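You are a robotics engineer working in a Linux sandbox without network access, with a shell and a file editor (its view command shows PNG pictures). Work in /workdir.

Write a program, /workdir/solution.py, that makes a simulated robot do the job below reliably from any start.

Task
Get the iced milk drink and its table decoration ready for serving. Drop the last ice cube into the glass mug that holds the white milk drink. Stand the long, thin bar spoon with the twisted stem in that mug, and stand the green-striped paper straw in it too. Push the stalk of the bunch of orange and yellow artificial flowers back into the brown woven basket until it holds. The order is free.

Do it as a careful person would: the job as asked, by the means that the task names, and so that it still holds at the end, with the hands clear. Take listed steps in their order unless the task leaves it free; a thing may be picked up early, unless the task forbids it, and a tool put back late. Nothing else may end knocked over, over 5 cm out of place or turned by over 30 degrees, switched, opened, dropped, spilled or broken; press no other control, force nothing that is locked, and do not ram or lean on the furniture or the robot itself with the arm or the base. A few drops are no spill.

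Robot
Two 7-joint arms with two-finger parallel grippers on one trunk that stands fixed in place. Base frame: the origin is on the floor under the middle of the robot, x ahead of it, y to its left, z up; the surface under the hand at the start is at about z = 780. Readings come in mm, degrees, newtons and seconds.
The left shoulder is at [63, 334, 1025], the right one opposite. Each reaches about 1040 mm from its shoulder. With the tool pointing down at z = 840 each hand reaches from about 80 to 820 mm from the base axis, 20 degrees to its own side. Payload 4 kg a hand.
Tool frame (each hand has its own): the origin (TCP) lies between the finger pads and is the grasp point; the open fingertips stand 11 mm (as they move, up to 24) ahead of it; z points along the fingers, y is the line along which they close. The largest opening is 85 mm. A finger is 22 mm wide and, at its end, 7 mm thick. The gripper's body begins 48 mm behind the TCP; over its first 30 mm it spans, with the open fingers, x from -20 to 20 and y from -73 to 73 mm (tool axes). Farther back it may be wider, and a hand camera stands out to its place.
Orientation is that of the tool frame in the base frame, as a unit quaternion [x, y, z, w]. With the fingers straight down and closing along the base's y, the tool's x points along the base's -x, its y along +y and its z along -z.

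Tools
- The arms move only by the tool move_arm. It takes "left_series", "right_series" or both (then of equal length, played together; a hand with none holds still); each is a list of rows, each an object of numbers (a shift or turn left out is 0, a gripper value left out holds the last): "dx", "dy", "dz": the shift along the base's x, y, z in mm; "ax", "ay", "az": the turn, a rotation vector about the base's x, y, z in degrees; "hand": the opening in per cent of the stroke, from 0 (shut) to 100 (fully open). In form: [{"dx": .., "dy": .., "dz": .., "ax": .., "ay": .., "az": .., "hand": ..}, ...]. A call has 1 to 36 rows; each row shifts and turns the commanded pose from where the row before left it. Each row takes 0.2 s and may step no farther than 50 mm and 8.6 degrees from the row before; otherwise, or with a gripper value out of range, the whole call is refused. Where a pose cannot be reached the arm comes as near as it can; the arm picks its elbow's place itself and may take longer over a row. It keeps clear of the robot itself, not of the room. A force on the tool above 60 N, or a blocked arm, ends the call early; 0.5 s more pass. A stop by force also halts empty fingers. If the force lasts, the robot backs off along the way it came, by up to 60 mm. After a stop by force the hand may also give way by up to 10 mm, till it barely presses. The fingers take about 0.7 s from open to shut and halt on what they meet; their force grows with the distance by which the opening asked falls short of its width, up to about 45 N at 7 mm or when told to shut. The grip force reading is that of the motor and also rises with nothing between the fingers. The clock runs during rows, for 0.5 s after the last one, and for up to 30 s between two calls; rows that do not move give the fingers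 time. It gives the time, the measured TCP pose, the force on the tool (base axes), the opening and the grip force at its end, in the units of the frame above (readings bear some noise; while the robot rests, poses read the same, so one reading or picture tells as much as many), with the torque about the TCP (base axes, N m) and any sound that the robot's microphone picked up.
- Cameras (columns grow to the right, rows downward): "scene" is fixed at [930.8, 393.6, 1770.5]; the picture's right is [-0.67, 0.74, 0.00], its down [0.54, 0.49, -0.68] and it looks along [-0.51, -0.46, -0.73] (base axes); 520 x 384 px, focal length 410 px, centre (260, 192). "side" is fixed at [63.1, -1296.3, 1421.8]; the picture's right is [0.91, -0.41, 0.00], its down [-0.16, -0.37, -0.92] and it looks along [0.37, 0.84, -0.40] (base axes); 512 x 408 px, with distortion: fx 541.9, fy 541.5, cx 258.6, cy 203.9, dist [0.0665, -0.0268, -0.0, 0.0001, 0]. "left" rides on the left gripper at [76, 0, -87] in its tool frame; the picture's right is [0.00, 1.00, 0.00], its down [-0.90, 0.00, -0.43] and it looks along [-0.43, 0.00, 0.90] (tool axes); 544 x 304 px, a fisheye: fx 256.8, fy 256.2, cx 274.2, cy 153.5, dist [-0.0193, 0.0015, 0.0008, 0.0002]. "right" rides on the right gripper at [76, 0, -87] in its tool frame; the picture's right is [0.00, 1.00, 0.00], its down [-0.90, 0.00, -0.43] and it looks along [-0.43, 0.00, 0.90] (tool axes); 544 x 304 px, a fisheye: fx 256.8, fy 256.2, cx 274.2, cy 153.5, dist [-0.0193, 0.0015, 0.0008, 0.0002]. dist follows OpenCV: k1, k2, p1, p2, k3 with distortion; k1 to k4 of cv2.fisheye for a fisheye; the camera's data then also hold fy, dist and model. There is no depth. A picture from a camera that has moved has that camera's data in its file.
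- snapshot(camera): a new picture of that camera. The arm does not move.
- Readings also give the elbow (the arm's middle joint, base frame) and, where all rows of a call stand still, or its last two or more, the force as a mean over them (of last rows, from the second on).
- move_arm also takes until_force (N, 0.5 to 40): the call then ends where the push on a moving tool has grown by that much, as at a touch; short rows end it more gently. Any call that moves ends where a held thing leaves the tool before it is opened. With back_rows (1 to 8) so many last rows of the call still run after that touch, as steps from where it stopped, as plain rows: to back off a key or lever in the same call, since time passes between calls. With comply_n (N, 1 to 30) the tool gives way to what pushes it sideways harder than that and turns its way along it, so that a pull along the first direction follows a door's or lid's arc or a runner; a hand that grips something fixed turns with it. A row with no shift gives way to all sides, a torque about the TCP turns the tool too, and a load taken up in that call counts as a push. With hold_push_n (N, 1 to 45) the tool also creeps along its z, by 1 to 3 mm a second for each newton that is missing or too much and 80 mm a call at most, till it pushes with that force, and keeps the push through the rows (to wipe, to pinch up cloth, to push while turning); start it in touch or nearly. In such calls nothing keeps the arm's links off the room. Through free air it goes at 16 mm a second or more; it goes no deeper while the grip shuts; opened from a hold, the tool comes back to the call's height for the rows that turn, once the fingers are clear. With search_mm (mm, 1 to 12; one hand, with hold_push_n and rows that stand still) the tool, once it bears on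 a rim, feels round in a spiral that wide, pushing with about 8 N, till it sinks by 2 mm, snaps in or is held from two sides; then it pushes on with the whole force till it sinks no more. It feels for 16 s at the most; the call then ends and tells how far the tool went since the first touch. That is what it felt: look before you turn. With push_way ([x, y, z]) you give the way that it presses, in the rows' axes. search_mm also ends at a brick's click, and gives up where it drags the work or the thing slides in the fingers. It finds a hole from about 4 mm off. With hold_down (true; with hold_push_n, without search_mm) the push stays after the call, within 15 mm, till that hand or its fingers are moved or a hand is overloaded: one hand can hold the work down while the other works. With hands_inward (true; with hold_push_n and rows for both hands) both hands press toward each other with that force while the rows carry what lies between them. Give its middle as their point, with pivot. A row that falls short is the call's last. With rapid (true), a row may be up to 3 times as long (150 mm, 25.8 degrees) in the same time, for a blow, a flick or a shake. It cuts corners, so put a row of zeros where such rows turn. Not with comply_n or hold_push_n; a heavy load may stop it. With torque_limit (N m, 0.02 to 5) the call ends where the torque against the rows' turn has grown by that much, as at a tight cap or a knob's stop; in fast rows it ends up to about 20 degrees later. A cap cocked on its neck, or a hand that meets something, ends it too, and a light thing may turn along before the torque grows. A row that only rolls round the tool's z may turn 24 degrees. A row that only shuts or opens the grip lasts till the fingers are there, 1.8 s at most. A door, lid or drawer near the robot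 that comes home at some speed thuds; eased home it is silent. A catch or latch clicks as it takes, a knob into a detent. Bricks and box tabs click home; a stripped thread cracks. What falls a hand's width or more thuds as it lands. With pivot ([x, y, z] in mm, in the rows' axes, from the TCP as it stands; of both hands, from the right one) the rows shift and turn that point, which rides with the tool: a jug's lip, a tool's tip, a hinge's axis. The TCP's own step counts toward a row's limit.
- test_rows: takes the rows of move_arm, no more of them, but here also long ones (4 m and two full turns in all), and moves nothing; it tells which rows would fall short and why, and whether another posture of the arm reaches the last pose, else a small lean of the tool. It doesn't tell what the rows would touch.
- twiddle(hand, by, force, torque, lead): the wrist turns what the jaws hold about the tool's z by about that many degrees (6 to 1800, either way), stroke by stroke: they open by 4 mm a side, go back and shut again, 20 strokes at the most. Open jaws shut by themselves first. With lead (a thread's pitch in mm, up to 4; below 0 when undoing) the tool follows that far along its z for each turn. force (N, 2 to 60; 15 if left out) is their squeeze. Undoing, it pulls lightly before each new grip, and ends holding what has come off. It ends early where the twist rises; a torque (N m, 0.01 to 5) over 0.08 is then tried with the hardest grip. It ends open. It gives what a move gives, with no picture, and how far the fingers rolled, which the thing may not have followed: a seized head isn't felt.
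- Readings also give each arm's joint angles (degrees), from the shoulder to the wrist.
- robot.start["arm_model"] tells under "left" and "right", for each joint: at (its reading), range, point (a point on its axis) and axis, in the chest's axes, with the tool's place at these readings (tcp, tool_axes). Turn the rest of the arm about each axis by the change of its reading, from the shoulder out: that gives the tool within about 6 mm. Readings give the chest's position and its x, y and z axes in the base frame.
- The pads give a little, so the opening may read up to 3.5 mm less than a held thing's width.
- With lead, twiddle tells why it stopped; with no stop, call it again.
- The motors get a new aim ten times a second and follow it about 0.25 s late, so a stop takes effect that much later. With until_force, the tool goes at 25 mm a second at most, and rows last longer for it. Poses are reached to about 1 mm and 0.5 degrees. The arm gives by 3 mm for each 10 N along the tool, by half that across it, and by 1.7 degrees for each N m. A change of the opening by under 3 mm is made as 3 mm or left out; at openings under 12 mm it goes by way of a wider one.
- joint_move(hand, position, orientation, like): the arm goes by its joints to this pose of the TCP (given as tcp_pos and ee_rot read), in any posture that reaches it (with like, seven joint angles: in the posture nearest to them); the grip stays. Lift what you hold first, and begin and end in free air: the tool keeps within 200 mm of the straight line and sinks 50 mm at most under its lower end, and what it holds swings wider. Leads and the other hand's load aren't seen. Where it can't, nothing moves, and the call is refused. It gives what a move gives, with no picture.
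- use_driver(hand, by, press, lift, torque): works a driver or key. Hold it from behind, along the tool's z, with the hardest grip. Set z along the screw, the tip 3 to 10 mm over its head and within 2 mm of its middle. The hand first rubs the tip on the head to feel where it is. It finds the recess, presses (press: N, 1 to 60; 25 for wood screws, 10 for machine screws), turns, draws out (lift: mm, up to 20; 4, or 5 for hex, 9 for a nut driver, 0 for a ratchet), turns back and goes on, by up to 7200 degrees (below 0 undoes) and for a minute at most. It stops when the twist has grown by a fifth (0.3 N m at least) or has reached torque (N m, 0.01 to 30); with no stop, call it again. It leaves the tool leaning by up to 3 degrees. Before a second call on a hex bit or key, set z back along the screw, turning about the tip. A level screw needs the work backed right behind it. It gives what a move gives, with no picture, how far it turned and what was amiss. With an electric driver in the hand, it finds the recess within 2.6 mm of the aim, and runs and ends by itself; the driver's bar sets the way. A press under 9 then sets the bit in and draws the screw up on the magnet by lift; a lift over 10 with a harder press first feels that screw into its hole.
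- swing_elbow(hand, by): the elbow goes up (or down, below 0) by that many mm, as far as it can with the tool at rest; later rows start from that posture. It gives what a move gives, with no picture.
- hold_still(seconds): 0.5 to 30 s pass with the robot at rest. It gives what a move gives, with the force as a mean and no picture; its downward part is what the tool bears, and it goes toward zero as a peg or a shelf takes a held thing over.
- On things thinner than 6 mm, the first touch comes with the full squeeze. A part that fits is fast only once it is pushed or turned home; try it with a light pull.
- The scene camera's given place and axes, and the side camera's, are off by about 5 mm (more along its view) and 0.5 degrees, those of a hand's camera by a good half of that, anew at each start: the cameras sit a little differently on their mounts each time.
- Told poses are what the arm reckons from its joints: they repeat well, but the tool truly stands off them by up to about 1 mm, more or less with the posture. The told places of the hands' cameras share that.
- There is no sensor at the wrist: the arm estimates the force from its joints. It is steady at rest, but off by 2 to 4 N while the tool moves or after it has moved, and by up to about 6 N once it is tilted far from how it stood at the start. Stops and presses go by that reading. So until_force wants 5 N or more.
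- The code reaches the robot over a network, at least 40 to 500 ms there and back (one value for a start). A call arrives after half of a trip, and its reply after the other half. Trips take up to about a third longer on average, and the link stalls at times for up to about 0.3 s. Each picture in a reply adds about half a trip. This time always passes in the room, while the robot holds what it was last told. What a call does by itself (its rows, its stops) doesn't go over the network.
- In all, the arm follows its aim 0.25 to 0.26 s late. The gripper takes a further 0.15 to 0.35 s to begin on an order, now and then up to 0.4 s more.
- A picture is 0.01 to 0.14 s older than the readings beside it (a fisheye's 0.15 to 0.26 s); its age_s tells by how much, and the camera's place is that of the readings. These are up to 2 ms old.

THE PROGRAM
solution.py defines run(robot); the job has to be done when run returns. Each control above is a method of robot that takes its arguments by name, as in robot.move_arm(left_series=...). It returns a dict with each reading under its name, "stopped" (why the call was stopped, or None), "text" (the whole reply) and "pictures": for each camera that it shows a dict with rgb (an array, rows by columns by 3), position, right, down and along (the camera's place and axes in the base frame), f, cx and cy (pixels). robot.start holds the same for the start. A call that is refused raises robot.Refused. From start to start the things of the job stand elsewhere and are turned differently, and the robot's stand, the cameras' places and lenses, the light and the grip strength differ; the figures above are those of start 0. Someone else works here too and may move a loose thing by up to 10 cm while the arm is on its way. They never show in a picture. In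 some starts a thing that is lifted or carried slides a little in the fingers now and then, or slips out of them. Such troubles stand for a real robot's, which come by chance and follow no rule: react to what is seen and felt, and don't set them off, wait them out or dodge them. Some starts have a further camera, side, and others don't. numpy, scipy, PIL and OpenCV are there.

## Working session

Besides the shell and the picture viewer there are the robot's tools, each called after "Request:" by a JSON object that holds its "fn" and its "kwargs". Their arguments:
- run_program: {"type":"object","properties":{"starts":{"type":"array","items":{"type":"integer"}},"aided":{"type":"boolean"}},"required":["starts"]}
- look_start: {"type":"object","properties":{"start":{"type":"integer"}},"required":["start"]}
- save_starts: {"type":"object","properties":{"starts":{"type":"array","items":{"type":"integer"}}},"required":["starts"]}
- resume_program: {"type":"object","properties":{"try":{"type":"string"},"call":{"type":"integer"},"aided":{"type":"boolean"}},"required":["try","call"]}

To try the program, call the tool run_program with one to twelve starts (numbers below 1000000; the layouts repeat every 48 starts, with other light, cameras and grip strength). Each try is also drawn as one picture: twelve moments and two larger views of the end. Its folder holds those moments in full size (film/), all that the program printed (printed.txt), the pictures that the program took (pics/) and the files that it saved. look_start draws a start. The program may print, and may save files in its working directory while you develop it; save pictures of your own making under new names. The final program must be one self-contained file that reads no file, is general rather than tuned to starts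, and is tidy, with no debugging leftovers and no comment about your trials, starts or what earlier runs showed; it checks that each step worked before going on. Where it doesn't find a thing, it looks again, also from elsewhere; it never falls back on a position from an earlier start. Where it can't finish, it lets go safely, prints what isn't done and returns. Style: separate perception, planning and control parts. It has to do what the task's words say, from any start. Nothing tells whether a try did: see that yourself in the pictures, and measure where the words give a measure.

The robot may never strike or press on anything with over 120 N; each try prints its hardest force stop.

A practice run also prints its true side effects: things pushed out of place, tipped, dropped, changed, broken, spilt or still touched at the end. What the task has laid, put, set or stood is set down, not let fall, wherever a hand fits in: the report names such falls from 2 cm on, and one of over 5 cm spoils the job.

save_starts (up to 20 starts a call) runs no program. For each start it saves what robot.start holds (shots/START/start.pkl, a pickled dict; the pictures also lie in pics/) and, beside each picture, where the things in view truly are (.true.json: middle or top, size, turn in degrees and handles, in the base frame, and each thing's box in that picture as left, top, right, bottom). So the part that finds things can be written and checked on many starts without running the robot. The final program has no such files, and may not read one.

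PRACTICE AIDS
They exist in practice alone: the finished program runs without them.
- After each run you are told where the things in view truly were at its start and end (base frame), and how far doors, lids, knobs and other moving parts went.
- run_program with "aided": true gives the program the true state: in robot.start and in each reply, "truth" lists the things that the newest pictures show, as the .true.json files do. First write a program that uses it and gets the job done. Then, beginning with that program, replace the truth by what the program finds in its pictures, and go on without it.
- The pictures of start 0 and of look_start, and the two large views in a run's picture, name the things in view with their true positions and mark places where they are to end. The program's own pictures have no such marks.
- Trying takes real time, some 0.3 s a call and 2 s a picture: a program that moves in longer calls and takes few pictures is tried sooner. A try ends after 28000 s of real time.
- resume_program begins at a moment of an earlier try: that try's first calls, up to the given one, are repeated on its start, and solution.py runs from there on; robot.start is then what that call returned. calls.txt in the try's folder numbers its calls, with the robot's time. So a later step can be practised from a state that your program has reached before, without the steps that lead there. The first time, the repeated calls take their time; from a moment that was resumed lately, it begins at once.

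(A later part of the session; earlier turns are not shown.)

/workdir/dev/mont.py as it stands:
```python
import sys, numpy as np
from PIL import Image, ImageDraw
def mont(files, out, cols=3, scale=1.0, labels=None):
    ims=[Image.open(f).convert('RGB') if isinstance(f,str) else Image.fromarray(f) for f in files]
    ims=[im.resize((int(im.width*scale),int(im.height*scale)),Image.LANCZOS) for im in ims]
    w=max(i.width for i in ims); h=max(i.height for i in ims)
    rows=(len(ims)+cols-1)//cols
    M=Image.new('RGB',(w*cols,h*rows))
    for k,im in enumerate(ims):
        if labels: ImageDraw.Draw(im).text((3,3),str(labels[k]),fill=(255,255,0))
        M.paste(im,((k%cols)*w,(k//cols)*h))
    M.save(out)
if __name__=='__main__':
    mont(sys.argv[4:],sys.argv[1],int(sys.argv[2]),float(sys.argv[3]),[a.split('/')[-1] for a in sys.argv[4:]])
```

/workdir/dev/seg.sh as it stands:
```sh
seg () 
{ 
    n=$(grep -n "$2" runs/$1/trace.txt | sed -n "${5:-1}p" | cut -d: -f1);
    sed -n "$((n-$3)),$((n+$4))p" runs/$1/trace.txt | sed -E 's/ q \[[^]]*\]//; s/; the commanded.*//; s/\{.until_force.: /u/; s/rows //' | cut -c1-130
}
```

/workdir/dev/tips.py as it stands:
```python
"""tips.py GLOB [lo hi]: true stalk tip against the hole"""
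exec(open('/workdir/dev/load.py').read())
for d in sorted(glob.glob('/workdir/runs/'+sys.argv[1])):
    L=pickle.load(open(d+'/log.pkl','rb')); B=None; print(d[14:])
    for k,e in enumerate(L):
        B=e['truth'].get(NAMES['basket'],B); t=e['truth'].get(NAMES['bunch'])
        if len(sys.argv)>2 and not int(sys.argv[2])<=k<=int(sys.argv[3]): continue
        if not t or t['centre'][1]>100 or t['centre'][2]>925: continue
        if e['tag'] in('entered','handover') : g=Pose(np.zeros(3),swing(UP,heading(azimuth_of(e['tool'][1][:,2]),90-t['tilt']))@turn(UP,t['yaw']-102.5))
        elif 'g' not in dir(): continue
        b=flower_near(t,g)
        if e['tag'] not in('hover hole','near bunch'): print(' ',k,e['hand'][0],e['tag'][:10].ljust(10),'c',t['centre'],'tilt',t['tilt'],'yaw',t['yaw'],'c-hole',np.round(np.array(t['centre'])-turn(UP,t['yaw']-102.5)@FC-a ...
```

```bash
cd /workdir; cat src/b_see.py src/b_t.py
```

```text
# ======================================================================================
# Perception
# ======================================================================================

WORKTOP = np.array([[190.0, -680.0], [1030.0, 680.0]])


def blur(image, sigma):
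    return cv2.GaussianBlur(np.asarray(image, np.float32), (0, 0), sigma)


def ramp(values, low, high):
    return np.clip((values - low) / (high - low), 0, 1).astype(np.float32)


@dataclass
class Mounting:
    """What has been learnt of a hand camera: its error on the mount (shift, rotation vector) and its colour cast."""
    error: np.ndarray = field(default_factory=lambda: np.zeros(6))
    cast: np.ndarray = field(default_factory=lambda: np.ones(3))


class View:
    """One picture of a hand camera, the geometry that goes with it, and maps of what its pixels look like."""

    FIELD = 1.03

    def __init__(self, picture, tool, opening, mounting):
        self.rgb, self.tool, self.opening, self.mounting = picture["rgb"], tool, opening, mounting
        self.focal = np.array([picture["f"], picture.get("fy", picture["f"])])
        self.centre = np.array([picture["cx"], picture["cy"]])
        self.lens = np.array(picture["dist"][:4], float)
        self.told = Pose(np.array(picture["position"], float), frame(picture["along"], picture["right"]))

    @property
    def eye(self):
        error = self.mounting.error
        return self.told * Pose(error[:3], Rotation.from_rotvec(error[3:], degrees=True).as_matrix())

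    def bent(self, angle):
        return 1 + angle ** 2 * np.polyval(self.lens[::-1], angle ** 2)

    def project(self, points):
        local = self.eye.to_tool(points)
        radius = np.hypot(local[..., 0], local[..., 1]) + 1e-9
        angle = np.minimum(np.arctan2(radius, local[..., 2]), 1.5)
        return local[..., :2] * (angle * self.bent(angle) / radius)[..., None] * self.focal + self.centre

    def rays(self, pixels):
        flat = (np.asarray(pixels, float) - self.centre) / self.focal
        angle = radius = norm(flat) + 1e-9
        for _ in range(4):
            angle = radius / self.bent(angle)
        return np.concatenate([flat * (np.sin(angle) / radius)[..., None], np.cos(angle)[..., None]], -1) @ self.eye.R.T

    def on_level(self, pixels, z):
        rays = self.rays(pixels)
        return self.eye.p + rays * (z - self.eye.p[2]) / rays[..., 2:]

    def sample(self, points, *maps):
        """How far each point is in plain view (0 to 1), followed by the values of the maps there."""
        pixels = self.project(points).astype(np.float32)
        table = pixels.reshape(-1, pixels.shape[-2], 2)
        return [cv2.remap(image, table, None, cv2.INTER_LINEAR).reshape(pixels.shape[:-1] + image.shape[2:])
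                for image in (self.clear,) + maps]

    def sharpness(self, points):
        """How far this view counts at these points: 1 nearby, less from afar."""
        return 1 / (1 + (norm(points - self.eye.p) / 520) ** 6)

    @cached_property
    def clear(self):
        """1 where the room is seen, 0 on the fingers and outside the lens's circle."""
        rows, columns = np.indices(self.rgb.shape[:2])
        mask = (norm((np.dstack([columns, rows]) - self.centre) / self.focal) < self.FIELD).astype(np.uint8)
        side, tip = self.opening / 2, 24 - 13 * (self.opening / 85) ** 2
        pad = [(11, side - 1, tip + 2), (11, side + 9, tip + 2), (11, side - 1, -16), (14, side + 15, -12)]
        knuckle = [(14, side + 2, -12), (14, side + 17, -12), (18, side + 32, -34), (18, side / 3 + 66, -70),
                   (18, max(side - 14, 7), -55)]
        for part, sign in itertools.product((pad, knuckle), (1, -1)):
            corners = [(x * front, y * sign, z) for x, y, z in part for front in (1, -1)]
            outline = cv2.convexHull(self.project(self.tool.to_room(corners)).round().astype(np.int32))
            cv2.fillConvexPoly(mask, outline, 0)
        return cv2.erode(mask, np.ones((3, 3), np.uint8), borderValue=0).astype(np.float32)

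    @cached_property
    def colour(self):
        return (self.rgb / 255 / self.mounting.cast).astype(np.float32)

    @cached_property
    def light(self):
        """Logarithm of the brightness, to which shade and exposure only add a constant."""
        return np.log(self.rgb.mean(2, dtype=np.float32) / 255 + 0.04)

    @cached_property
    def dark(self):
        return -self.light

    @cached_property
    def thin(self):
        """High on thin things, whether lighter or darker than what is behind them."""
        behind = cv2.medianBlur(((self.light + 3.3) * 75).astype(np.uint8), 17) / 75 - 3.3
        return blur(np.minimum(np.abs(blur(self.light, 0.6) - behind), 0.4), 0.8)

    @cached_property
    def detail(self):
        """The picture without its light and shade, in bytes."""
        return (128 + 127 * np.tanh((blur(self.light, 1) - blur(self.light, 8)) / 0.25)).astype(np.uint8)

    def tint(self, *weights):
        colour = blur(self.colour, 0.7)
        return colour @ np.float32(weights) / (colour.mean(2) + 0.04)

    @cached_property
    def green(self):
        return self.tint(-0.5, 1, -0.5)

    @cached_property
    def green_nearby(self):
        """High on all of the straw, also between its stripes."""
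        return cv2.dilate(self.green, np.ones((5, 5), np.uint8))

    @cached_property
    def gleam(self):
        """High on steel and on the straw's stripes of both colours, low on the reddish table."""
        return self.light + 3 * self.green

    @cached_property
    def blue(self):
        return self.tint(-0.5, -0.5, 1)

    @cached_property
    def frost(self):
        """Higher on ice than on milk, be that in the shade or overexposed."""
        return self.blue - 0.3 * self.light

    @cached_property
    def warm(self):
        return self.tint(1, -0.5, -0.5)

    @cached_property
    def bloom(self):
        """1 on orange and yellow, else 0."""
        bright = ramp(self.light - np.median(self.light), -0.7, -0.2)
        return bright * ramp(-self.blue, 0.22, 0.42) * ramp(self.tint(1, -1, 0), -0.28, -0.12)

    @cached_property
    def leaf(self):
        return ramp(self.green, 0.1, 0.25) * (1 - self.bloom)

    @cached_property
    def flowers(self):
        """Three maps in one: orange, yellow and green."""
        orange = self.bloom * ramp(self.tint(1, -1, 0), 0.05, 0.2)
        return np.dstack([orange, self.bloom - orange, self.leaf])


class Sheet:
    """A level grid of points, on which pictures are laid flat."""

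    def __init__(self, low, high, pitch):
        self.low, self.pitch = np.asarray(low, float)[:2], pitch
        counts = np.ceil((np.asarray(high)[:2] - self.low) / pitch).astype(int) + 1
        self.xy = self.low + pitch * np.moveaxis(np.indices(counts), 0, -1)

    def at(self, z):
        return np.dstack([self.xy, np.full(self.xy.shape[:2], z)])


def calibrate(views):
    """Learns a camera's colour cast from the table, and its error on the mount from the table's grain,
    which has to lie in the same place in all views."""
    mounting, sheet, half, reach = views[0].mounting, Sheet(*WORKTOP, 2.0), 16, 7
    table = sheet.at(TABLE)
    flats, tints = [], []
    for view in views:
        seen, light, rgb = view.sample(table, view.light, view.rgb)
        seen = (seen > 0.99) & (norm(table - view.eye.p) < 1.5 * (view.eye.p[2] - TABLE))
        grain = blur(light, 0.8) - blur(light, 4)
        flats.append((np.tanh(grain / 0.05), ndimage.minimum_filter(seen, 2 * (half + reach) + 1, mode="constant")))
        tints.append(np.log(rgb[seen] + 1.0) - np.log(rgb[seen] + 1.0).mean(1, keepdims=True))
    mounting.cast = np.exp(np.median(np.vstack(tints), 0))

    pairs = []
    for (a, (flat_a, seen_a)), (b, (flat_b, seen_b)) in itertools.combinations(zip(views, flats), 2):
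        spots, shifts, weights = [], [], []
        for i, j in np.argwhere((seen_a & seen_b)[::12, ::12]) * 12:
            wide = half + reach
            match = cv2.matchTemplate(flat_b[i - wide:i + wide + 1, j - wide:j + wide + 1],
                                      flat_a[i - half:i + half + 1, j - half:j + half + 1], cv2.TM_CCOEFF_NORMED)
            u, v = np.unravel_index(match.argmax(), match.shape)
            if match[u, v] < 0.45 or max(abs(u - reach), abs(v - reach)) == reach:
                continue
            top = match[u - 1:u + 2, v - 1:v + 2]
            slope = np.array([top[2, 1] - top[0, 1], top[1, 2] - top[1, 0]]) / 2
            twist = (top[0, 2] + top[2, 0] - top[0, 0] - top[2, 2]) / 4
            bend = np.array([[-np.diff(top[:, 1], 2)[0], twist], [twist, -np.diff(top[1], 2)[0]]])
            if np.linalg.eigvalsh(bend)[0] > 0.01:
                spots.append(table[i, j])
                shifts.append([*(sheet.pitch * (np.array([u, v]) - reach + np.linalg.solve(bend, slope))), 0])
                weights.append(np.linalg.cholesky(bend / (1.1 - match[u, v])))
        if spots:
            pairs.append((a, a.project(spots), b, b.project(np.add(spots, shifts)), np.array(weights)))

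    def misfit(error):
        mounting.error = error
        apart = [np.einsum("ni,nij->nj", (a.on_level(in_a, TABLE) - b.on_level(in_b, TABLE))[:, :2], weights).ravel()
                 for a, in_a, b, in_b, weights in pairs]
        return np.concatenate(apart + [error / [5, 5, 5, 0.7, 0.7, 0.7]])

    for scale in (2.0, 0.3):
        mounting.error = optimize.least_squares(misfit, mounting.error, loss="cauchy", f_scale=scale).x
    calibrate.info = sum(len(p[1]) for p in pairs), np.median(np.abs(misfit(mounting.error)))  # DEV
    for view in views:
        view.__dict__.pop("clear", None)


@dataclass
class Cue:
    """A trait by which a thing is known: on a map of the view, points on the thing outdo points beside it.
    Both are stacks of point lists in the thing's own axes; the least of `on` is set against `rival` of `off`."""
    map: str
    on: list
    off: list = None
    scale: float = 0.1
    margin: float = 0.0
    rival: object = np.max

    def evidence(self, view, poses):
        """For each pose, the mean evidence (-1 to 1 a point) and the share of the points that is in view."""
        stack = np.array(self.on + (self.off or []), float)
        points = stack.reshape(-1, 3) @ poses.R.transpose(0, 2, 1) + poses.p[:, None]
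        seen, values = (a.reshape(-1, *stack.shape[:2]) for a in view.sample(points, getattr(view, self.map)))
        beside = self.rival(values[:, len(self.on):], 1) if self.off else 0
        lead = values[:, :len(self.on)].min(1) - beside - self.margin
        seen = seen.min(1) * view.sharpness(points.mean(1))[:, None]
        return (seen * lead / (np.abs(lead) + self.scale)).mean(1), seen.mean(1)


def judge(views, cues, poses, doubt=0.12, strictness=7.0):
    """How well each of many poses fits the views, up to 1. The weakest cues count most, and what is hardly seen
    scores low."""
    evidence, seen = np.sum([[cue.evidence(view, poses) for cue in cues] for view in views], 0).transpose(1, 0, 2)
    merits = (evidence + 0.25 * doubt) / (seen + doubt)
    return -np.log(np.exp(-strictness * merits).mean(0)) / strictness * (seen / (seen + doubt)).mean(0)


def varied(pose, changes):
    """Many poses: this one shifted and turned about its origin by each row of changes."""
    turns = Rotation.from_rotvec(changes[:, 3:], degrees=True).as_matrix()
    return Pose(pose.p + changes[:, :3], turns @ pose.R)


def sliding(shift, angle=0):
    """The changes by which a thing varies that stays on its level."""
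    return np.diag([shift, shift, 0, 0, 0, angle])[[0, 1, 5] if angle else [0, 1]]


def hinge(pose, height, axis, degrees):
    """The change that turns a pose about an axis through a point on its z axis."""
    return np.concatenate([np.cross(pose.z * height, axis) * math.radians(degrees), np.multiply(axis, degrees)])


def refine(views, cues, pose, spread, rounds=9, count=160):
    """The best score near a pose, and the pose that has it. Each row of spread is a change by which it may vary."""
    random = np.random.default_rng(0)
    mean, cover = np.zeros(len(spread)), np.eye(len(spread))
    for _ in range(rounds):
        draws = random.multivariate_normal(mean, cover, count)
        draws[0] = mean
        best = draws[np.argsort(-judge(views, cues, varied(pose, draws @ spread)))[:count // 8]]
        mean, cover = best.mean(0), 0.25 * cover + 0.75 * np.cov(best.T)
    found = varied(pose, mean[None] @ spread)
    return judge(views, cues, found)[0], found[0]


def best_fit(views, cues, guesses, spread, least, expected=None):
    """The best of the refined guesses, if it scores at least so much. Being where it is expected counts for it."""
    fits = [refine(views, cues, guess, spread) for guess in guesses + ([expected] if expected else [])]
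    best_fit.fits = sorted(fits, key=lambda fit: -fit[0])  # DEV
    if expected:
        fits = [(score + 0.1 * (norm(pose.p - expected.p) < 12), pose) for score, pose in fits]
    score, pose = max(fits, key=lambda fit: fit[0], default=(-1, None))
    return pose if score >= least else None


def region(around, reach):
    """The corners of the part of the table that is searched."""
    return WORKTOP if around is None else np.clip([around[:2] - reach, around[:2] + reach], *WORKTOP)


def likely_spots(views, cues, z, around, count=6):
    """Places on a level at which rough cues fit best."""
    points = Sheet(*region(around, 140), 5.0).at(z)
    batches = np.array_split(points.reshape(-1, 3), 1 + points.size // 9000)
    scores = np.concatenate([judge(views, cues, Pose(p, np.eye(3)[None])) for p in batches]).reshape(points.shape[:2])
    peaks = (scores == ndimage.maximum_filter(scores, 9)) & (scores > 0)
    return points[peaks][np.argsort(-scores[peaks])[:count]]


def scan(views, cues, spot, reach, yaws=(0,), pitch=3.0):
    """The pose that fits best of a lattice around a spot."""
    steps = np.arange(-reach, reach + 1, pitch)
    poses = varied(Pose(spot), np.array([(x, y, 0, 0, 0, yaw) for x in steps for y in steps for yaw in yaws]))
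    return poses[judge(views, cues, poses).argmax()]


def ring(radius, z=0.0, count=32):
    angles = np.linspace(0, 2 * np.pi, count, endpoint=False)
    return np.column_stack([radius * np.cos(angles), radius * np.sin(angles), np.full(count, z)])


def square(side, z=0.0):
    edge = np.column_stack([np.full(5, side / 2), np.linspace(-8, 8, 5), np.full(5, z)])
    return np.vstack([edge @ turn(UP, angle) for angle in range(0, 360, 90)])


def along(low, high, aside=0.0, count=24):
    return np.column_stack([np.zeros(count), np.full(count, aside), np.linspace(low, high, count)])


def oval(middle, length, width, grown):
    x, y, z = ring(1, 0, 20).T
    return np.column_stack([z, y * (width / 2 + grown), middle + x * (length / 2 + grown)])


# Mug, basket and ice cube ---------------------------------------------------------------

def with_handle(views, mug):
    """The mug turned to its handle, if several views show that: a faint bar of glass with a dark spot at its bend."""
    bar, bend = np.linspace([54, 0, -19], [84, 0, -26], 8), np.linspace([79, 0, -23], [86, 0, -30], 4)
    cues = [Cue(name, [part], [part + [0, aside, 0] for aside in (-15, 15)], scale)
            for name, part, scale in (("thin", bar, 0.04), ("dark", bend, 0.15))]
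    found = scan(views, cues, mug.p, 0, range(0, 360, 3))
    return found if len(views) > 1 and judge(views, cues, found[None])[0] > 0.19 else None


def find_mug(views, around, expected):
    """The middle of the mug's rim, x toward the handle. It is a bright disc of milk below a thin bright ring."""
    milk, floor = MILK_LEVEL - MUG_RIM, MUG_FLOOR - MUG_RIM
    rough = [Cue("light", [ring(MILK_RADIUS - 6, milk, 12)], [ring(MILK_RADIUS + 6, milk, 12)], 0.25)]
    cues = [Cue("light", [ring(MILK_RADIUS - gap, milk)], [ring(MILK_RADIUS + gap, z) for z in (milk, floor)], 0.15,
                rival=np.min) for gap in (2, 5)]
    cues += [Cue("light", [ring(MUG_RADIUS)], [ring(MUG_RADIUS - 4), ring(MUG_RADIUS + 4)], 0.06, rival=np.mean)]
    guesses = [scan(views, cues, spot, 12) for spot in likely_spots(views, rough, MUG_RIM, around)]
    mug = best_fit(views, cues, guesses, sliding(1.5), 0.42, expected)
    return mug and Pose(mug.p, (with_handle(views, mug) or expected or mug).R)


def hole_cues():
    return [Cue("dark", [ring(HOLE_RADIUS - gap, 0, 16)], [ring(HOLE_RADIUS + gap, 0, 16)], 0.15) for gap in (1.5, 4)]


def find_basket(views, around, expected):
    """The mouth of the basket's hole. The basket is a reddish brown rim above green foam with a black hole in it."""
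    rim = BASKET_RIM - FOAM_LEVEL
    rough = [Cue("green", [ring(16, 0, 12)], None, 0.08, 0.05),
             Cue("warm", [ring(BASKET_RADIUS, rim, 12)], [ring(16, 0, 12)], 0.15, 0.1),
             Cue("blue", [ring(16, 0, 12), ring(BASKET_RADIUS, rim, 12)], None, 0.1, -0.3)]
    cues = rough + hole_cues() + [Cue("dark", [ring(BASKET_RADIUS, rim)], [ring(BASKET_RADIUS + 22, rim)], 0.2)]
    guesses = [scan(views, cues, spot, 27) for spot in likely_spots(views, rough, FOAM_LEVEL, around)]
    return best_fit(views, cues, guesses, sliding(1.5), 0.31, expected)


def hole_in_slit(view, expected):
    """The basket's hole, as the hand that holds the bunch sees it between its shut fingers."""
    view.clear = np.ones_like(view.light)
    return best_fit([view], hole_cues(), [scan([view], hole_cues(), expected.p, 10, pitch=1.0)], sliding(0.5), 0.61)


def find_bowl(views, cube):
    """The glass bowl is a thin dark ring around the cube."""
    beside = [ring(BOWL_RADIUS + gap, 0, 48) for gap in (-4, 4)]
    cues = [Cue("dark", [ring(BOWL_RADIUS, 0, 48)], beside, 0.06, rival=np.mean)]
    return best_fit(views, cues, [scan(views, cues, at_height(cube.p, BOWL_RIM), 54)], sliding(1.5), 0.22)


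def find_ice(views, around, expected):
    """The middle of the cube, a pale, bluish box. In the bowl its x axis is the one that points most to the wall."""
    ends = (ICE_HEIGHT / 2 - 1, 1 - ICE_HEIGHT / 2)
    rough = [Cue(name, [ring(7, 0, 8)], [ring(26, 0, 8)], scale) for name, scale in (("light", 0.15), ("blue", 0.08))]
    cues = [Cue(name, [square(ICE_SIDE - 2 * gap, z) for z in ends], [square(ICE_SIDE + 2 * gap, z) for z in ends],
                scale, rival=np.min)
            for name, gap, scale in (("light", 1.8, 0.15), ("light", 4, 0.15), ("blue", 4, 0.04))]
    cues += [Cue("blue", [ring(6, 5, 12)], None, 0.02, 0.07)]
    level = expected.p[2] if expected else BOWL_FLOOR + ICE_HEIGHT / 2
    guesses = [scan(views, cues, spot, 9, range(0, 90, 15)) for spot in likely_spots(views, rough, level, around, 8)]
    cube = best_fit(views, cues, guesses, sliding(1.5, 7), 0.4, expected)
    if not cube:
        return None
    fits = best_fit.fits  # DEV
    if expected and norm(cube.p - expected.p) < 12:
        outward = expected.R[:, 0]
    else:
        bowl = find_bowl(views, cube)
        level, outward = (BOWL_FLOOR if bowl else TABLE) + ICE_HEIGHT / 2, cube.p - (bowl or cube).p
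    best_fit.fits = fits  # DEV
    turns = [cube.R @ turn(UP, angle) for angle in range(0, 360, 90)]
    return Pose(at_height(cube.p, level), max(turns, key=lambda R: R[:, 0] @ outward))


def floating_ice(views, mug):
    """Whether the cube is in the mug: a bluish square on the milk, or a dark one where that is overexposed."""
    for view, (name, scale, margin) in itertools.product(views, (("frost", 0.02, 0.015), ("dark", 0.05, 0.04))):
        cues = [Cue(name, [square(ICE_SIDE - 2 * gap)], [square(ICE_SIDE + 2 * gap)], scale, margin) for gap in (2, 4)]
        guess = scan([view], cues, at_height(mug.p, MILK_LEVEL), 21, range(0, 90, 15))
        if best_fit([view], cues, [guess], sliding(1.5, 7), 0.3):
            return True
    return False


# Straw and spoon: the origin is the foot (the spoon's bowl), z runs along the stick ------

def lines_on_table(views, name, length, around, count=30):
    """Middles and directions of the best thin ridges of a map that lie on the table and are so long."""
    sheet = Sheet(*region(around, 300), 1.5)
    points, total, weight = sheet.at(STICK_LEVEL), 0, 0.1
    for view in views:
        seen, values = view.sample(points, getattr(view, name))
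        seen = cv2.erode(seen, np.ones((7, 7))) * view.sharpness(points)
        total, weight = total + seen * (values - blur(values * seen, 25) / (blur(seen, 25) + 1e-6)), weight + seen
    image, side = (total / weight).astype(np.float32), int(norm(points.shape[:2]))
    lines = []
    for angle in np.arange(0, 180, 1.5):
        axes = turn(UP, angle)[:2, :2]
        corner = np.array(image.shape) / 2 - axes @ [side / 2, side / 2]
        turned = cv2.warpAffine(image, np.column_stack([axes[::-1, ::-1], corner[::-1]]), (side, side),
                                flags=cv2.INTER_LINEAR | cv2.WARP_INVERSE_MAP)
        turned = cv2.blur(turned, (1, 21))
        ridge = turned - np.maximum(np.roll(turned, 4, 1), np.roll(turned, -4, 1))
        ridge = cv2.blur(ridge / (np.abs(ridge) + 0.06), (1, int(length / sheet.pitch)))
        for _ in range(3):
            _, value, _, (j, i) = cv2.minMaxLoc(ridge)
            middle = sheet.low + sheet.pitch * (corner + axes @ [i, j])
            lines.append((value, at_height(middle, STICK_LEVEL), heading(angle)))
            ridge[max(0, i - 100):i + 100, max(0, j - 8):j + 8] = 0
    kept = []
    for _, middle, way in sorted(lines, key=lambda line: -line[0]):
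        if all(norm(np.cross(middle - m, w)) > 12 or norm(middle - m) > length or abs(way @ w) < 0.97 for m, w in kept):
            kept.append((middle, way))
    return kept[:count]


def lying_cues(name):
    """The straw is a bright green line that ends; the spoon is a glinting grey line between a bowl and a disc."""
    length = STICK_LENGTH[name]
    if name == "straw":
        ends = [np.vstack([along(gap, gap * 3, 0, 4), along(length - gap, length - gap * 3, 0, 4)]) for gap in (2, -2)]
        lines = {aside: along(4, length - 4, aside, 36) for aside in (-6, -1, 0, 1, 6)}
        return [Cue("green", [lines[0]], [lines[-6], lines[6]], 0.04, 0.04),
                Cue("gleam", [lines[-1], lines[1]], [lines[-6], lines[6]], 0.3),
                Cue("gleam", ends[:1], ends[1:], 0.5)]
    cues = [Cue("gleam", [along(start, start + 75)], [along(start, start + 75, aside)], 0.1)
            for start in (43, 118, 193) for aside in (-5, 5)]
    stem = [along(50 + ahead, 250 + ahead, aside, 36) for ahead in (0, 4, 8) for aside in (-1.5, 1.5)]
    cues += [Cue("green", [along(50, 250, 9, 36)], stem, 0.02, -0.095)]
    return cues + [Cue("green", [oval(*shape, -gap)], [oval(*shape, gap)], 0.02)
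                   for shape in ((20, 38, 24), (length - 8, 17, 16)) for gap in (2.5, 4.5)]


def find_stick(name, views, around, expected):
    """A stick that lies on the table."""
    cues, steps = lying_cues(name), np.arange(-90, 91, 3.0)[:, None] - STICK_LENGTH[name] / 2
    guesses = []
    for middle, way in lines_on_table(views, *(("green", 180) if name == "straw" else ("gleam", 220)), around):
        for ahead in (way, -way):
            if not expected or ahead @ expected.z > -0.9:
                feet, R = middle + ahead * steps, frame(ahead, UP)
                scores = judge(views, cues, Pose(feet, R[None]))
                guesses.append((scores.max(), Pose(feet[scores.argmax()], R)))
    guesses = [pose for _, pose in sorted(guesses, key=lambda guess: -guess[0])[:5]]
    return best_fit(views, cues, guesses, sliding(2, 0.7), 0.22 if name == "straw" else 0.3, expected)


def shaft_cues(name, low, high):
    """A stick in the air is a thin line before any background, and the straw a green one."""
    ends = np.linspace(low, high, 4)
    maps = [("thin", 0.04, 0.01)] + [("green", 0.03, 0.0)] * (name == "straw")
    return [Cue(map_name, [along(a, b)], [along(a, b) + aside for aside in ring(9, 0, 4)], scale, margin, np.mean)
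            for a, b in zip(ends, ends[1:]) for map_name, scale, margin in maps]


def held_stick(name, view, expected, hold):
    """A stick that the other hand holds so far from its foot: it may have turned between the pads."""
    across, cues = expected.R[:, 1], shaft_cues(name, 10, hold - 30)
    pivot, deep = expected.to_room([0, 0, hold]), np.cross(across, expected.z)
    tries = [(angle, expected.turned(turn(across, angle), pivot).shifted(deep * shift))
             for angle in np.arange(-70, 70.1, 0.5) for shift in range(-8, 9, 2)]
    poses = Pose(np.array([pose.p for _, pose in tries]), np.array([pose.R for _, pose in tries]))
    best = poses[(judge([view], cues, poses) - 0.004 * np.minimum(np.abs([a for a, _ in tries]), 25)).argmax()]
    ways = np.array([hinge(best, hold, across, 0.5), [*np.cross(across, best.z), 0, 0, 0]])
    return best_fit([view], cues, [best], ways, 0.18, expected)


def standing_stick(name, views, mug, expected):
    """A stick that stands in the mug and leans on its rim: a thin line that is green, or else dark on the milk."""
    feet = np.vstack([ring(radius, MUG_FLOOR - MUG_RIM, radius) for radius in (29, 20, 10)])
    feet, rests = np.moveaxis(list(itertools.product(feet, ring(MUG_RADIUS - 6, 0, 120))), 1, 0)
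    z = unit(rests - feet)
    y = unit(np.cross(UP, z))
    poses = Pose(mug.p + feet, np.stack([np.cross(y, z), y, z], -1))[z[:, 2] < 0.98]
    cues = shaft_cues(name, 110, STICK_LENGTH[name] - 12)
    if name == "straw":
        cues += [Cue("green_nearby", [along(low, low + 55)], None, 0.02, 0.085) for low in (70, 125)]
    else:
        cues += [Cue("dark", [along(68, 100)], [along(68, 100, aside)], 0.1, 0.15) for aside in (-6, 6)]
        cues += [Cue("green", [along(70, 190, 9)], [along(70 + up, 190 + up) for up in (0, 4, 8)], 0.02, -0.07)]
    scores = np.concatenate([judge(views, cues, poses[part]) for part in np.array_split(np.arange(len(poses.p)), 8)])
    spread = np.diag([1.5, 1.5, 0, 0.7, 0.7, 0])[[0, 1, 3, 4]]
    return best_fit(views, cues, [poses[i] for i in np.argsort(-scores)[:3]], spread, 0.13, expected)
```

```bash
cd /workdir; for d in runs/05[123]*; do echo "$(basename $d): $(grep -E 'slid to|pressed to' $d/trace.txt | awk '{printf "%s %s %s; ", $1,$3,$4}')"; done; source dev/seg.sh; seg 053_start104 "slid to" 14 3; python3 dev/tips.py 053_start104
```

```text
051_start100: slid 6.6 ; pressed 2.6 True; 
051_start102: slid 6.5 ; pressed 3.7 True; 
051_start104: slid 5.5 ; pressed 2.2 True; 
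051_start105: 
051_start106: 
051_start107: 
051_start108: slid 4.0 ; pressed -0.6 True; 
051_start143: slid 6.5 ; pressed 2.7 True; 
052_start106: slid 18.1 ; pressed -1.1 True; 
052_start107: slid 19.6 ; pressed 16.0 False; slid 7.1 ; pressed 2.1 True; 
053_start104: slid 24.4 ; slid 25.8 ; 
053_start105: slid 7.3 ; pressed 7.3 False; slid 3.6 ; pressed -0.2 True; 
053_start113: slid 8.6 ; pressed -3.0 True; 
053_start114: slid 4.8 ; pressed 1.9 True; 
053_start115: slid 28.5 ; slid -10.6 ; pressed -10.6 False; 
053_start116: slid 14.2 ; pressed -4.6 True; 
053_start117: slid 1.0 ; pressed -2.0 True; 
053_start118: slid 20.3 ; pressed 9.3 False; slid 5.4 ; pressed 1.7 True; 
053_start120: slid 14.7 ; pressed -0.1 True; 
053_start131: slid 3.9 ; pressed -0.6 True; 
[339.3] right 2 p [657.8, -220.2, 1107.3] F [0.5, 0.3, -0.4] w 46.4 0.1
[342.5] right 7 u12} p [655.5, -216.1, 1042.7] F [1.4, 0.0, -0.4] w 46.4 0.0
    view 38 right near bunch
    FOUND bunch [ 658. -228.  930.] err [-4.   4.2 -1.3] scores 0.80
[345.9] right 1 p [660.9, -226.1, 1040.0] F [2.1, 0.0, 0.3] w 46.4 0.0
[348.6] right 10 u12} p [655.6, -218.7, 991.1] F [2.6, -0.6, 1.3] w 46.4 0.1
    view 39 right at bunch
[352.0] right 1 p [656.0, -218.3, 994.0] F [1.5, -1.2, 5.5] w 20.0 46.8
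    view 40 right shut crown
[354.9] left 1 p [651.1, -193.2, 881.0] F [3.3, -2.2, -1.3] w 22.4 0.1
[357.3] left 9 p [593.5, -84.5, 932.4] F [3.7, -3.5, -2.5] w 22.4 0.0
    view 41 left backed
[361.4] right 10 p [631.8, -182.4, 991.8] F [1.9, -0.1, -0.7] w 20.0 47.5
[363.0] right 9 u8} p [632.2, -182.7, 982.6] F [1.2, 1.0, 1.4] w 20.0 46.9 stopped in row 5 (right hand): the force on the tool ch
    slid to 24.4
[365.9] right 10 p [630.6, -182.6, 1132.1] F [0.3, 0.7, 0.0] w 20.0 47.0
[368.5] left 10 p [594.4, -84.6, 1072.0] F [3.5, -2.2, -2.7] w 22.4 0.0
    TROUBLE the stalk does not slide down the hole
053_start104
  35 l entered    c [654.0, -232.0, 904.0] tilt 13 yaw -82.0 c-hole [  7. -13. -13.] tip [ -1.   2. -10.] basket [659.0, -209.0, 826.0] 0 *
  36 l handover   c [652.0, -225.0, 909.0] tilt 7 yaw -82.0 c-hole [ 5. -7. -8.] tip [ 1.  1. -7.] basket [659.0, -208.0, 826.0] 0 *
  37 r hover bunc c [652.0, -225.0, 909.0] tilt 7 yaw -82.0 c-hole [ 5. -7. -8.] tip [ 1.  1. -7.] basket [659.0, -208.0, 826.0] 0 *
  39 r at bunch   c [651.0, -225.0, 909.0] tilt 7 yaw -82.0 c-hole [ 4. -7. -8.] tip [-0.  1. -7.] basket [659.0, -208.0, 826.0] 0 *
  40 r shut crown c [651.0, -225.0, 907.0] tilt 7 yaw -85.0 c-hole [  5.  -9. -10.] tip [ 0. -1. -9.] basket [659.0, -207.0, 826.0] 0 *
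  41 l backed     c [650.0, -225.0, 905.0] tilt 7 yaw -85.0 c-hole [  4.  -8. -12.] tip [ -1.   0. -11.] basket [659.0, -208.0, 826.0] 0 *
  53 l entered    c [648.0, -226.0, 906.0] tilt 13 yaw -103.0 c-hole [  8. -14. -11.] tip [ -0.   1. -10.] basket [655.0, -207.0, 826.0] 0 *
  54 l handover   c [646.0, -219.0, 909.0] tilt 7 yaw -102.0 c-hole [ 5. -8. -8.] tip [ 0.  0. -8.] basket [656.0, -206.0, 826.0] 0 *
  55 r hover bunc c [646.0, -219.0, 909.0] tilt 8 yaw -102.0 c-hole [ 5. -8. -8.] tip [-0.  1. -8.] basket [656.0, -206.0, 826.0] 0 *
  57 r at bunch   c [646.0, -219.0, 909.0] tilt 8 yaw -103.0 c-hole [ 5. -8. -8.] tip [-0.  1. -8.] basket [656.0, -206.0, 826.0] 0 *
  58 r shut crown c [646.0, -219.0, 908.0] tilt 8 yaw -101.0 c-hole [ 5. -9. -9.] tip [-0.  1. -9.] basket [656.0, -205.0, 826.0] 0 *
  59 l backed     c [646.0, -218.0, 905.0] tilt 8 yaw -101.0 c-hole [  5.  -9. -12.] tip [ -0.   1. -12.] basket [656.0, -204.0, 826.0] 0 *
```

```bash
cd /workdir; cat dev/load.py; cat dev/crown.py; cat dev/ed.py
```

```text
import glob,sys
sys.path.insert(0,'/workdir/dev')
for f in sorted(glob.glob('/workdir/src/*.py')): exec(compile(open(f).read(),f,'exec'))
exec(open('/workdir/dev/devtools.py').read())
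np.set_printoptions(precision=3,suppress=True,linewidth=200)
def start(n): return pickle.load(open(f'/workdir/shots/{n}/start.pkl','rb'))

from mont import mont
RUNS=sorted(glob.glob('/workdir/runs/046_*')+glob.glob('/workdir/runs/047_*'))
def views_of(d,cal=True):
    out=[]; M={h:Mounting() for h in HANDS}
    for k,e in enumerate(pickle.load(open(d+'/log.pkl','rb'))):
        v=View(e['picture'],Pose(*e['tool']),e['opening'],M[e['hand']])
        v.tag,v.hand,v.truth,v.k,v.reading=e['tag'],e['hand'],e['truth'],k,e['reading']; out.append(v)
    if cal:
        f=d+'/cal.pkl'
        if not os.path.exists(f):
            for h in HANDS: calibrate([v for v in out if v.hand==h and v.tag=='survey'][:4])
            pickle.dump({h:(M[h].error,M[h].cast) for h in HANDS},open(f,'wb'))
        for h,(e,c) in pickle.load(open(f,'rb')).items(): M[h].error,M[h].cast=e,c
    return out
def show(ims,cols,scale=1,lab=None):
    if os.path.exists('/workdir/tmp/m.png'): os.remove('/workdir/tmp/m.png')
    mont([np.ascontiguousarray(i if i.ndim==3 else np.dstack([i]*3)).astype(np.uint8) for i in ims],'/workdir/tmp/m.png',cols,scale,lab)
exec(open('/workdir/dev/load.py').read())
import re
for d in sorted(glob.glob('/workdir/runs/'+sys.argv[1])):
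    L=pickle.load(open(d+'/log.pkl','rb')); tr=open(d+'/trace.txt').read().split('\n')
    for k,e in enumerate(L):
        if e['hand']=='right' and e['tag'] in('at bunch','at crown'):
            i=next(i for i,l in enumerate(tr) if l.strip().startswith(f'view {k} '))
            w=re.search(r' w ([\d.]+)',tr[i+1]).group(1)
            tool=Pose(*e['tool']); t=e['truth'].get(NAMES['bunch'])
            g=[f for x in L[:k] for f in x.get('found',[]) if f[0]=='bunch' and f[2]]
            if not t: continue
            guess=Pose(*g[-1][2]) if g else Pose(np.zeros(3),turn(UP,t['yaw']-102.5))
            b=flower_near(t,guess); loc=b.inverse()*tool
            print(d[14:],k,'w',w,'crown',np.round(tool.to_tool(b.to_room(CROWN)),1),'ball2',np.round(tool.to_tool(b.to_room([42,-14,115]))),'az',round(azimuth_of(loc.R[:,0]*np.sign(loc.R[2,0]+.3))),'pitch',round(-np.degrees(np.arcsin(loc.z[2]))),'x',round(tool.p[0]))
def sub(f,a,b):
    f='/workdir/src/'+f if '/' not in f else f
    s=open(f).read(); assert s.count(a)==1,(f,a,s.count(a)); open(f,'w').write(s.replace(a,b))
def cut(f,a,b,new):
    f='/workdir/src/'+f if '/' not in f else f
    s=open(f).read(); i=s.index(a); j=s.index(b,i) if b else len(s); open(f,'w').write(s[:i]+new+s[j:])
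```

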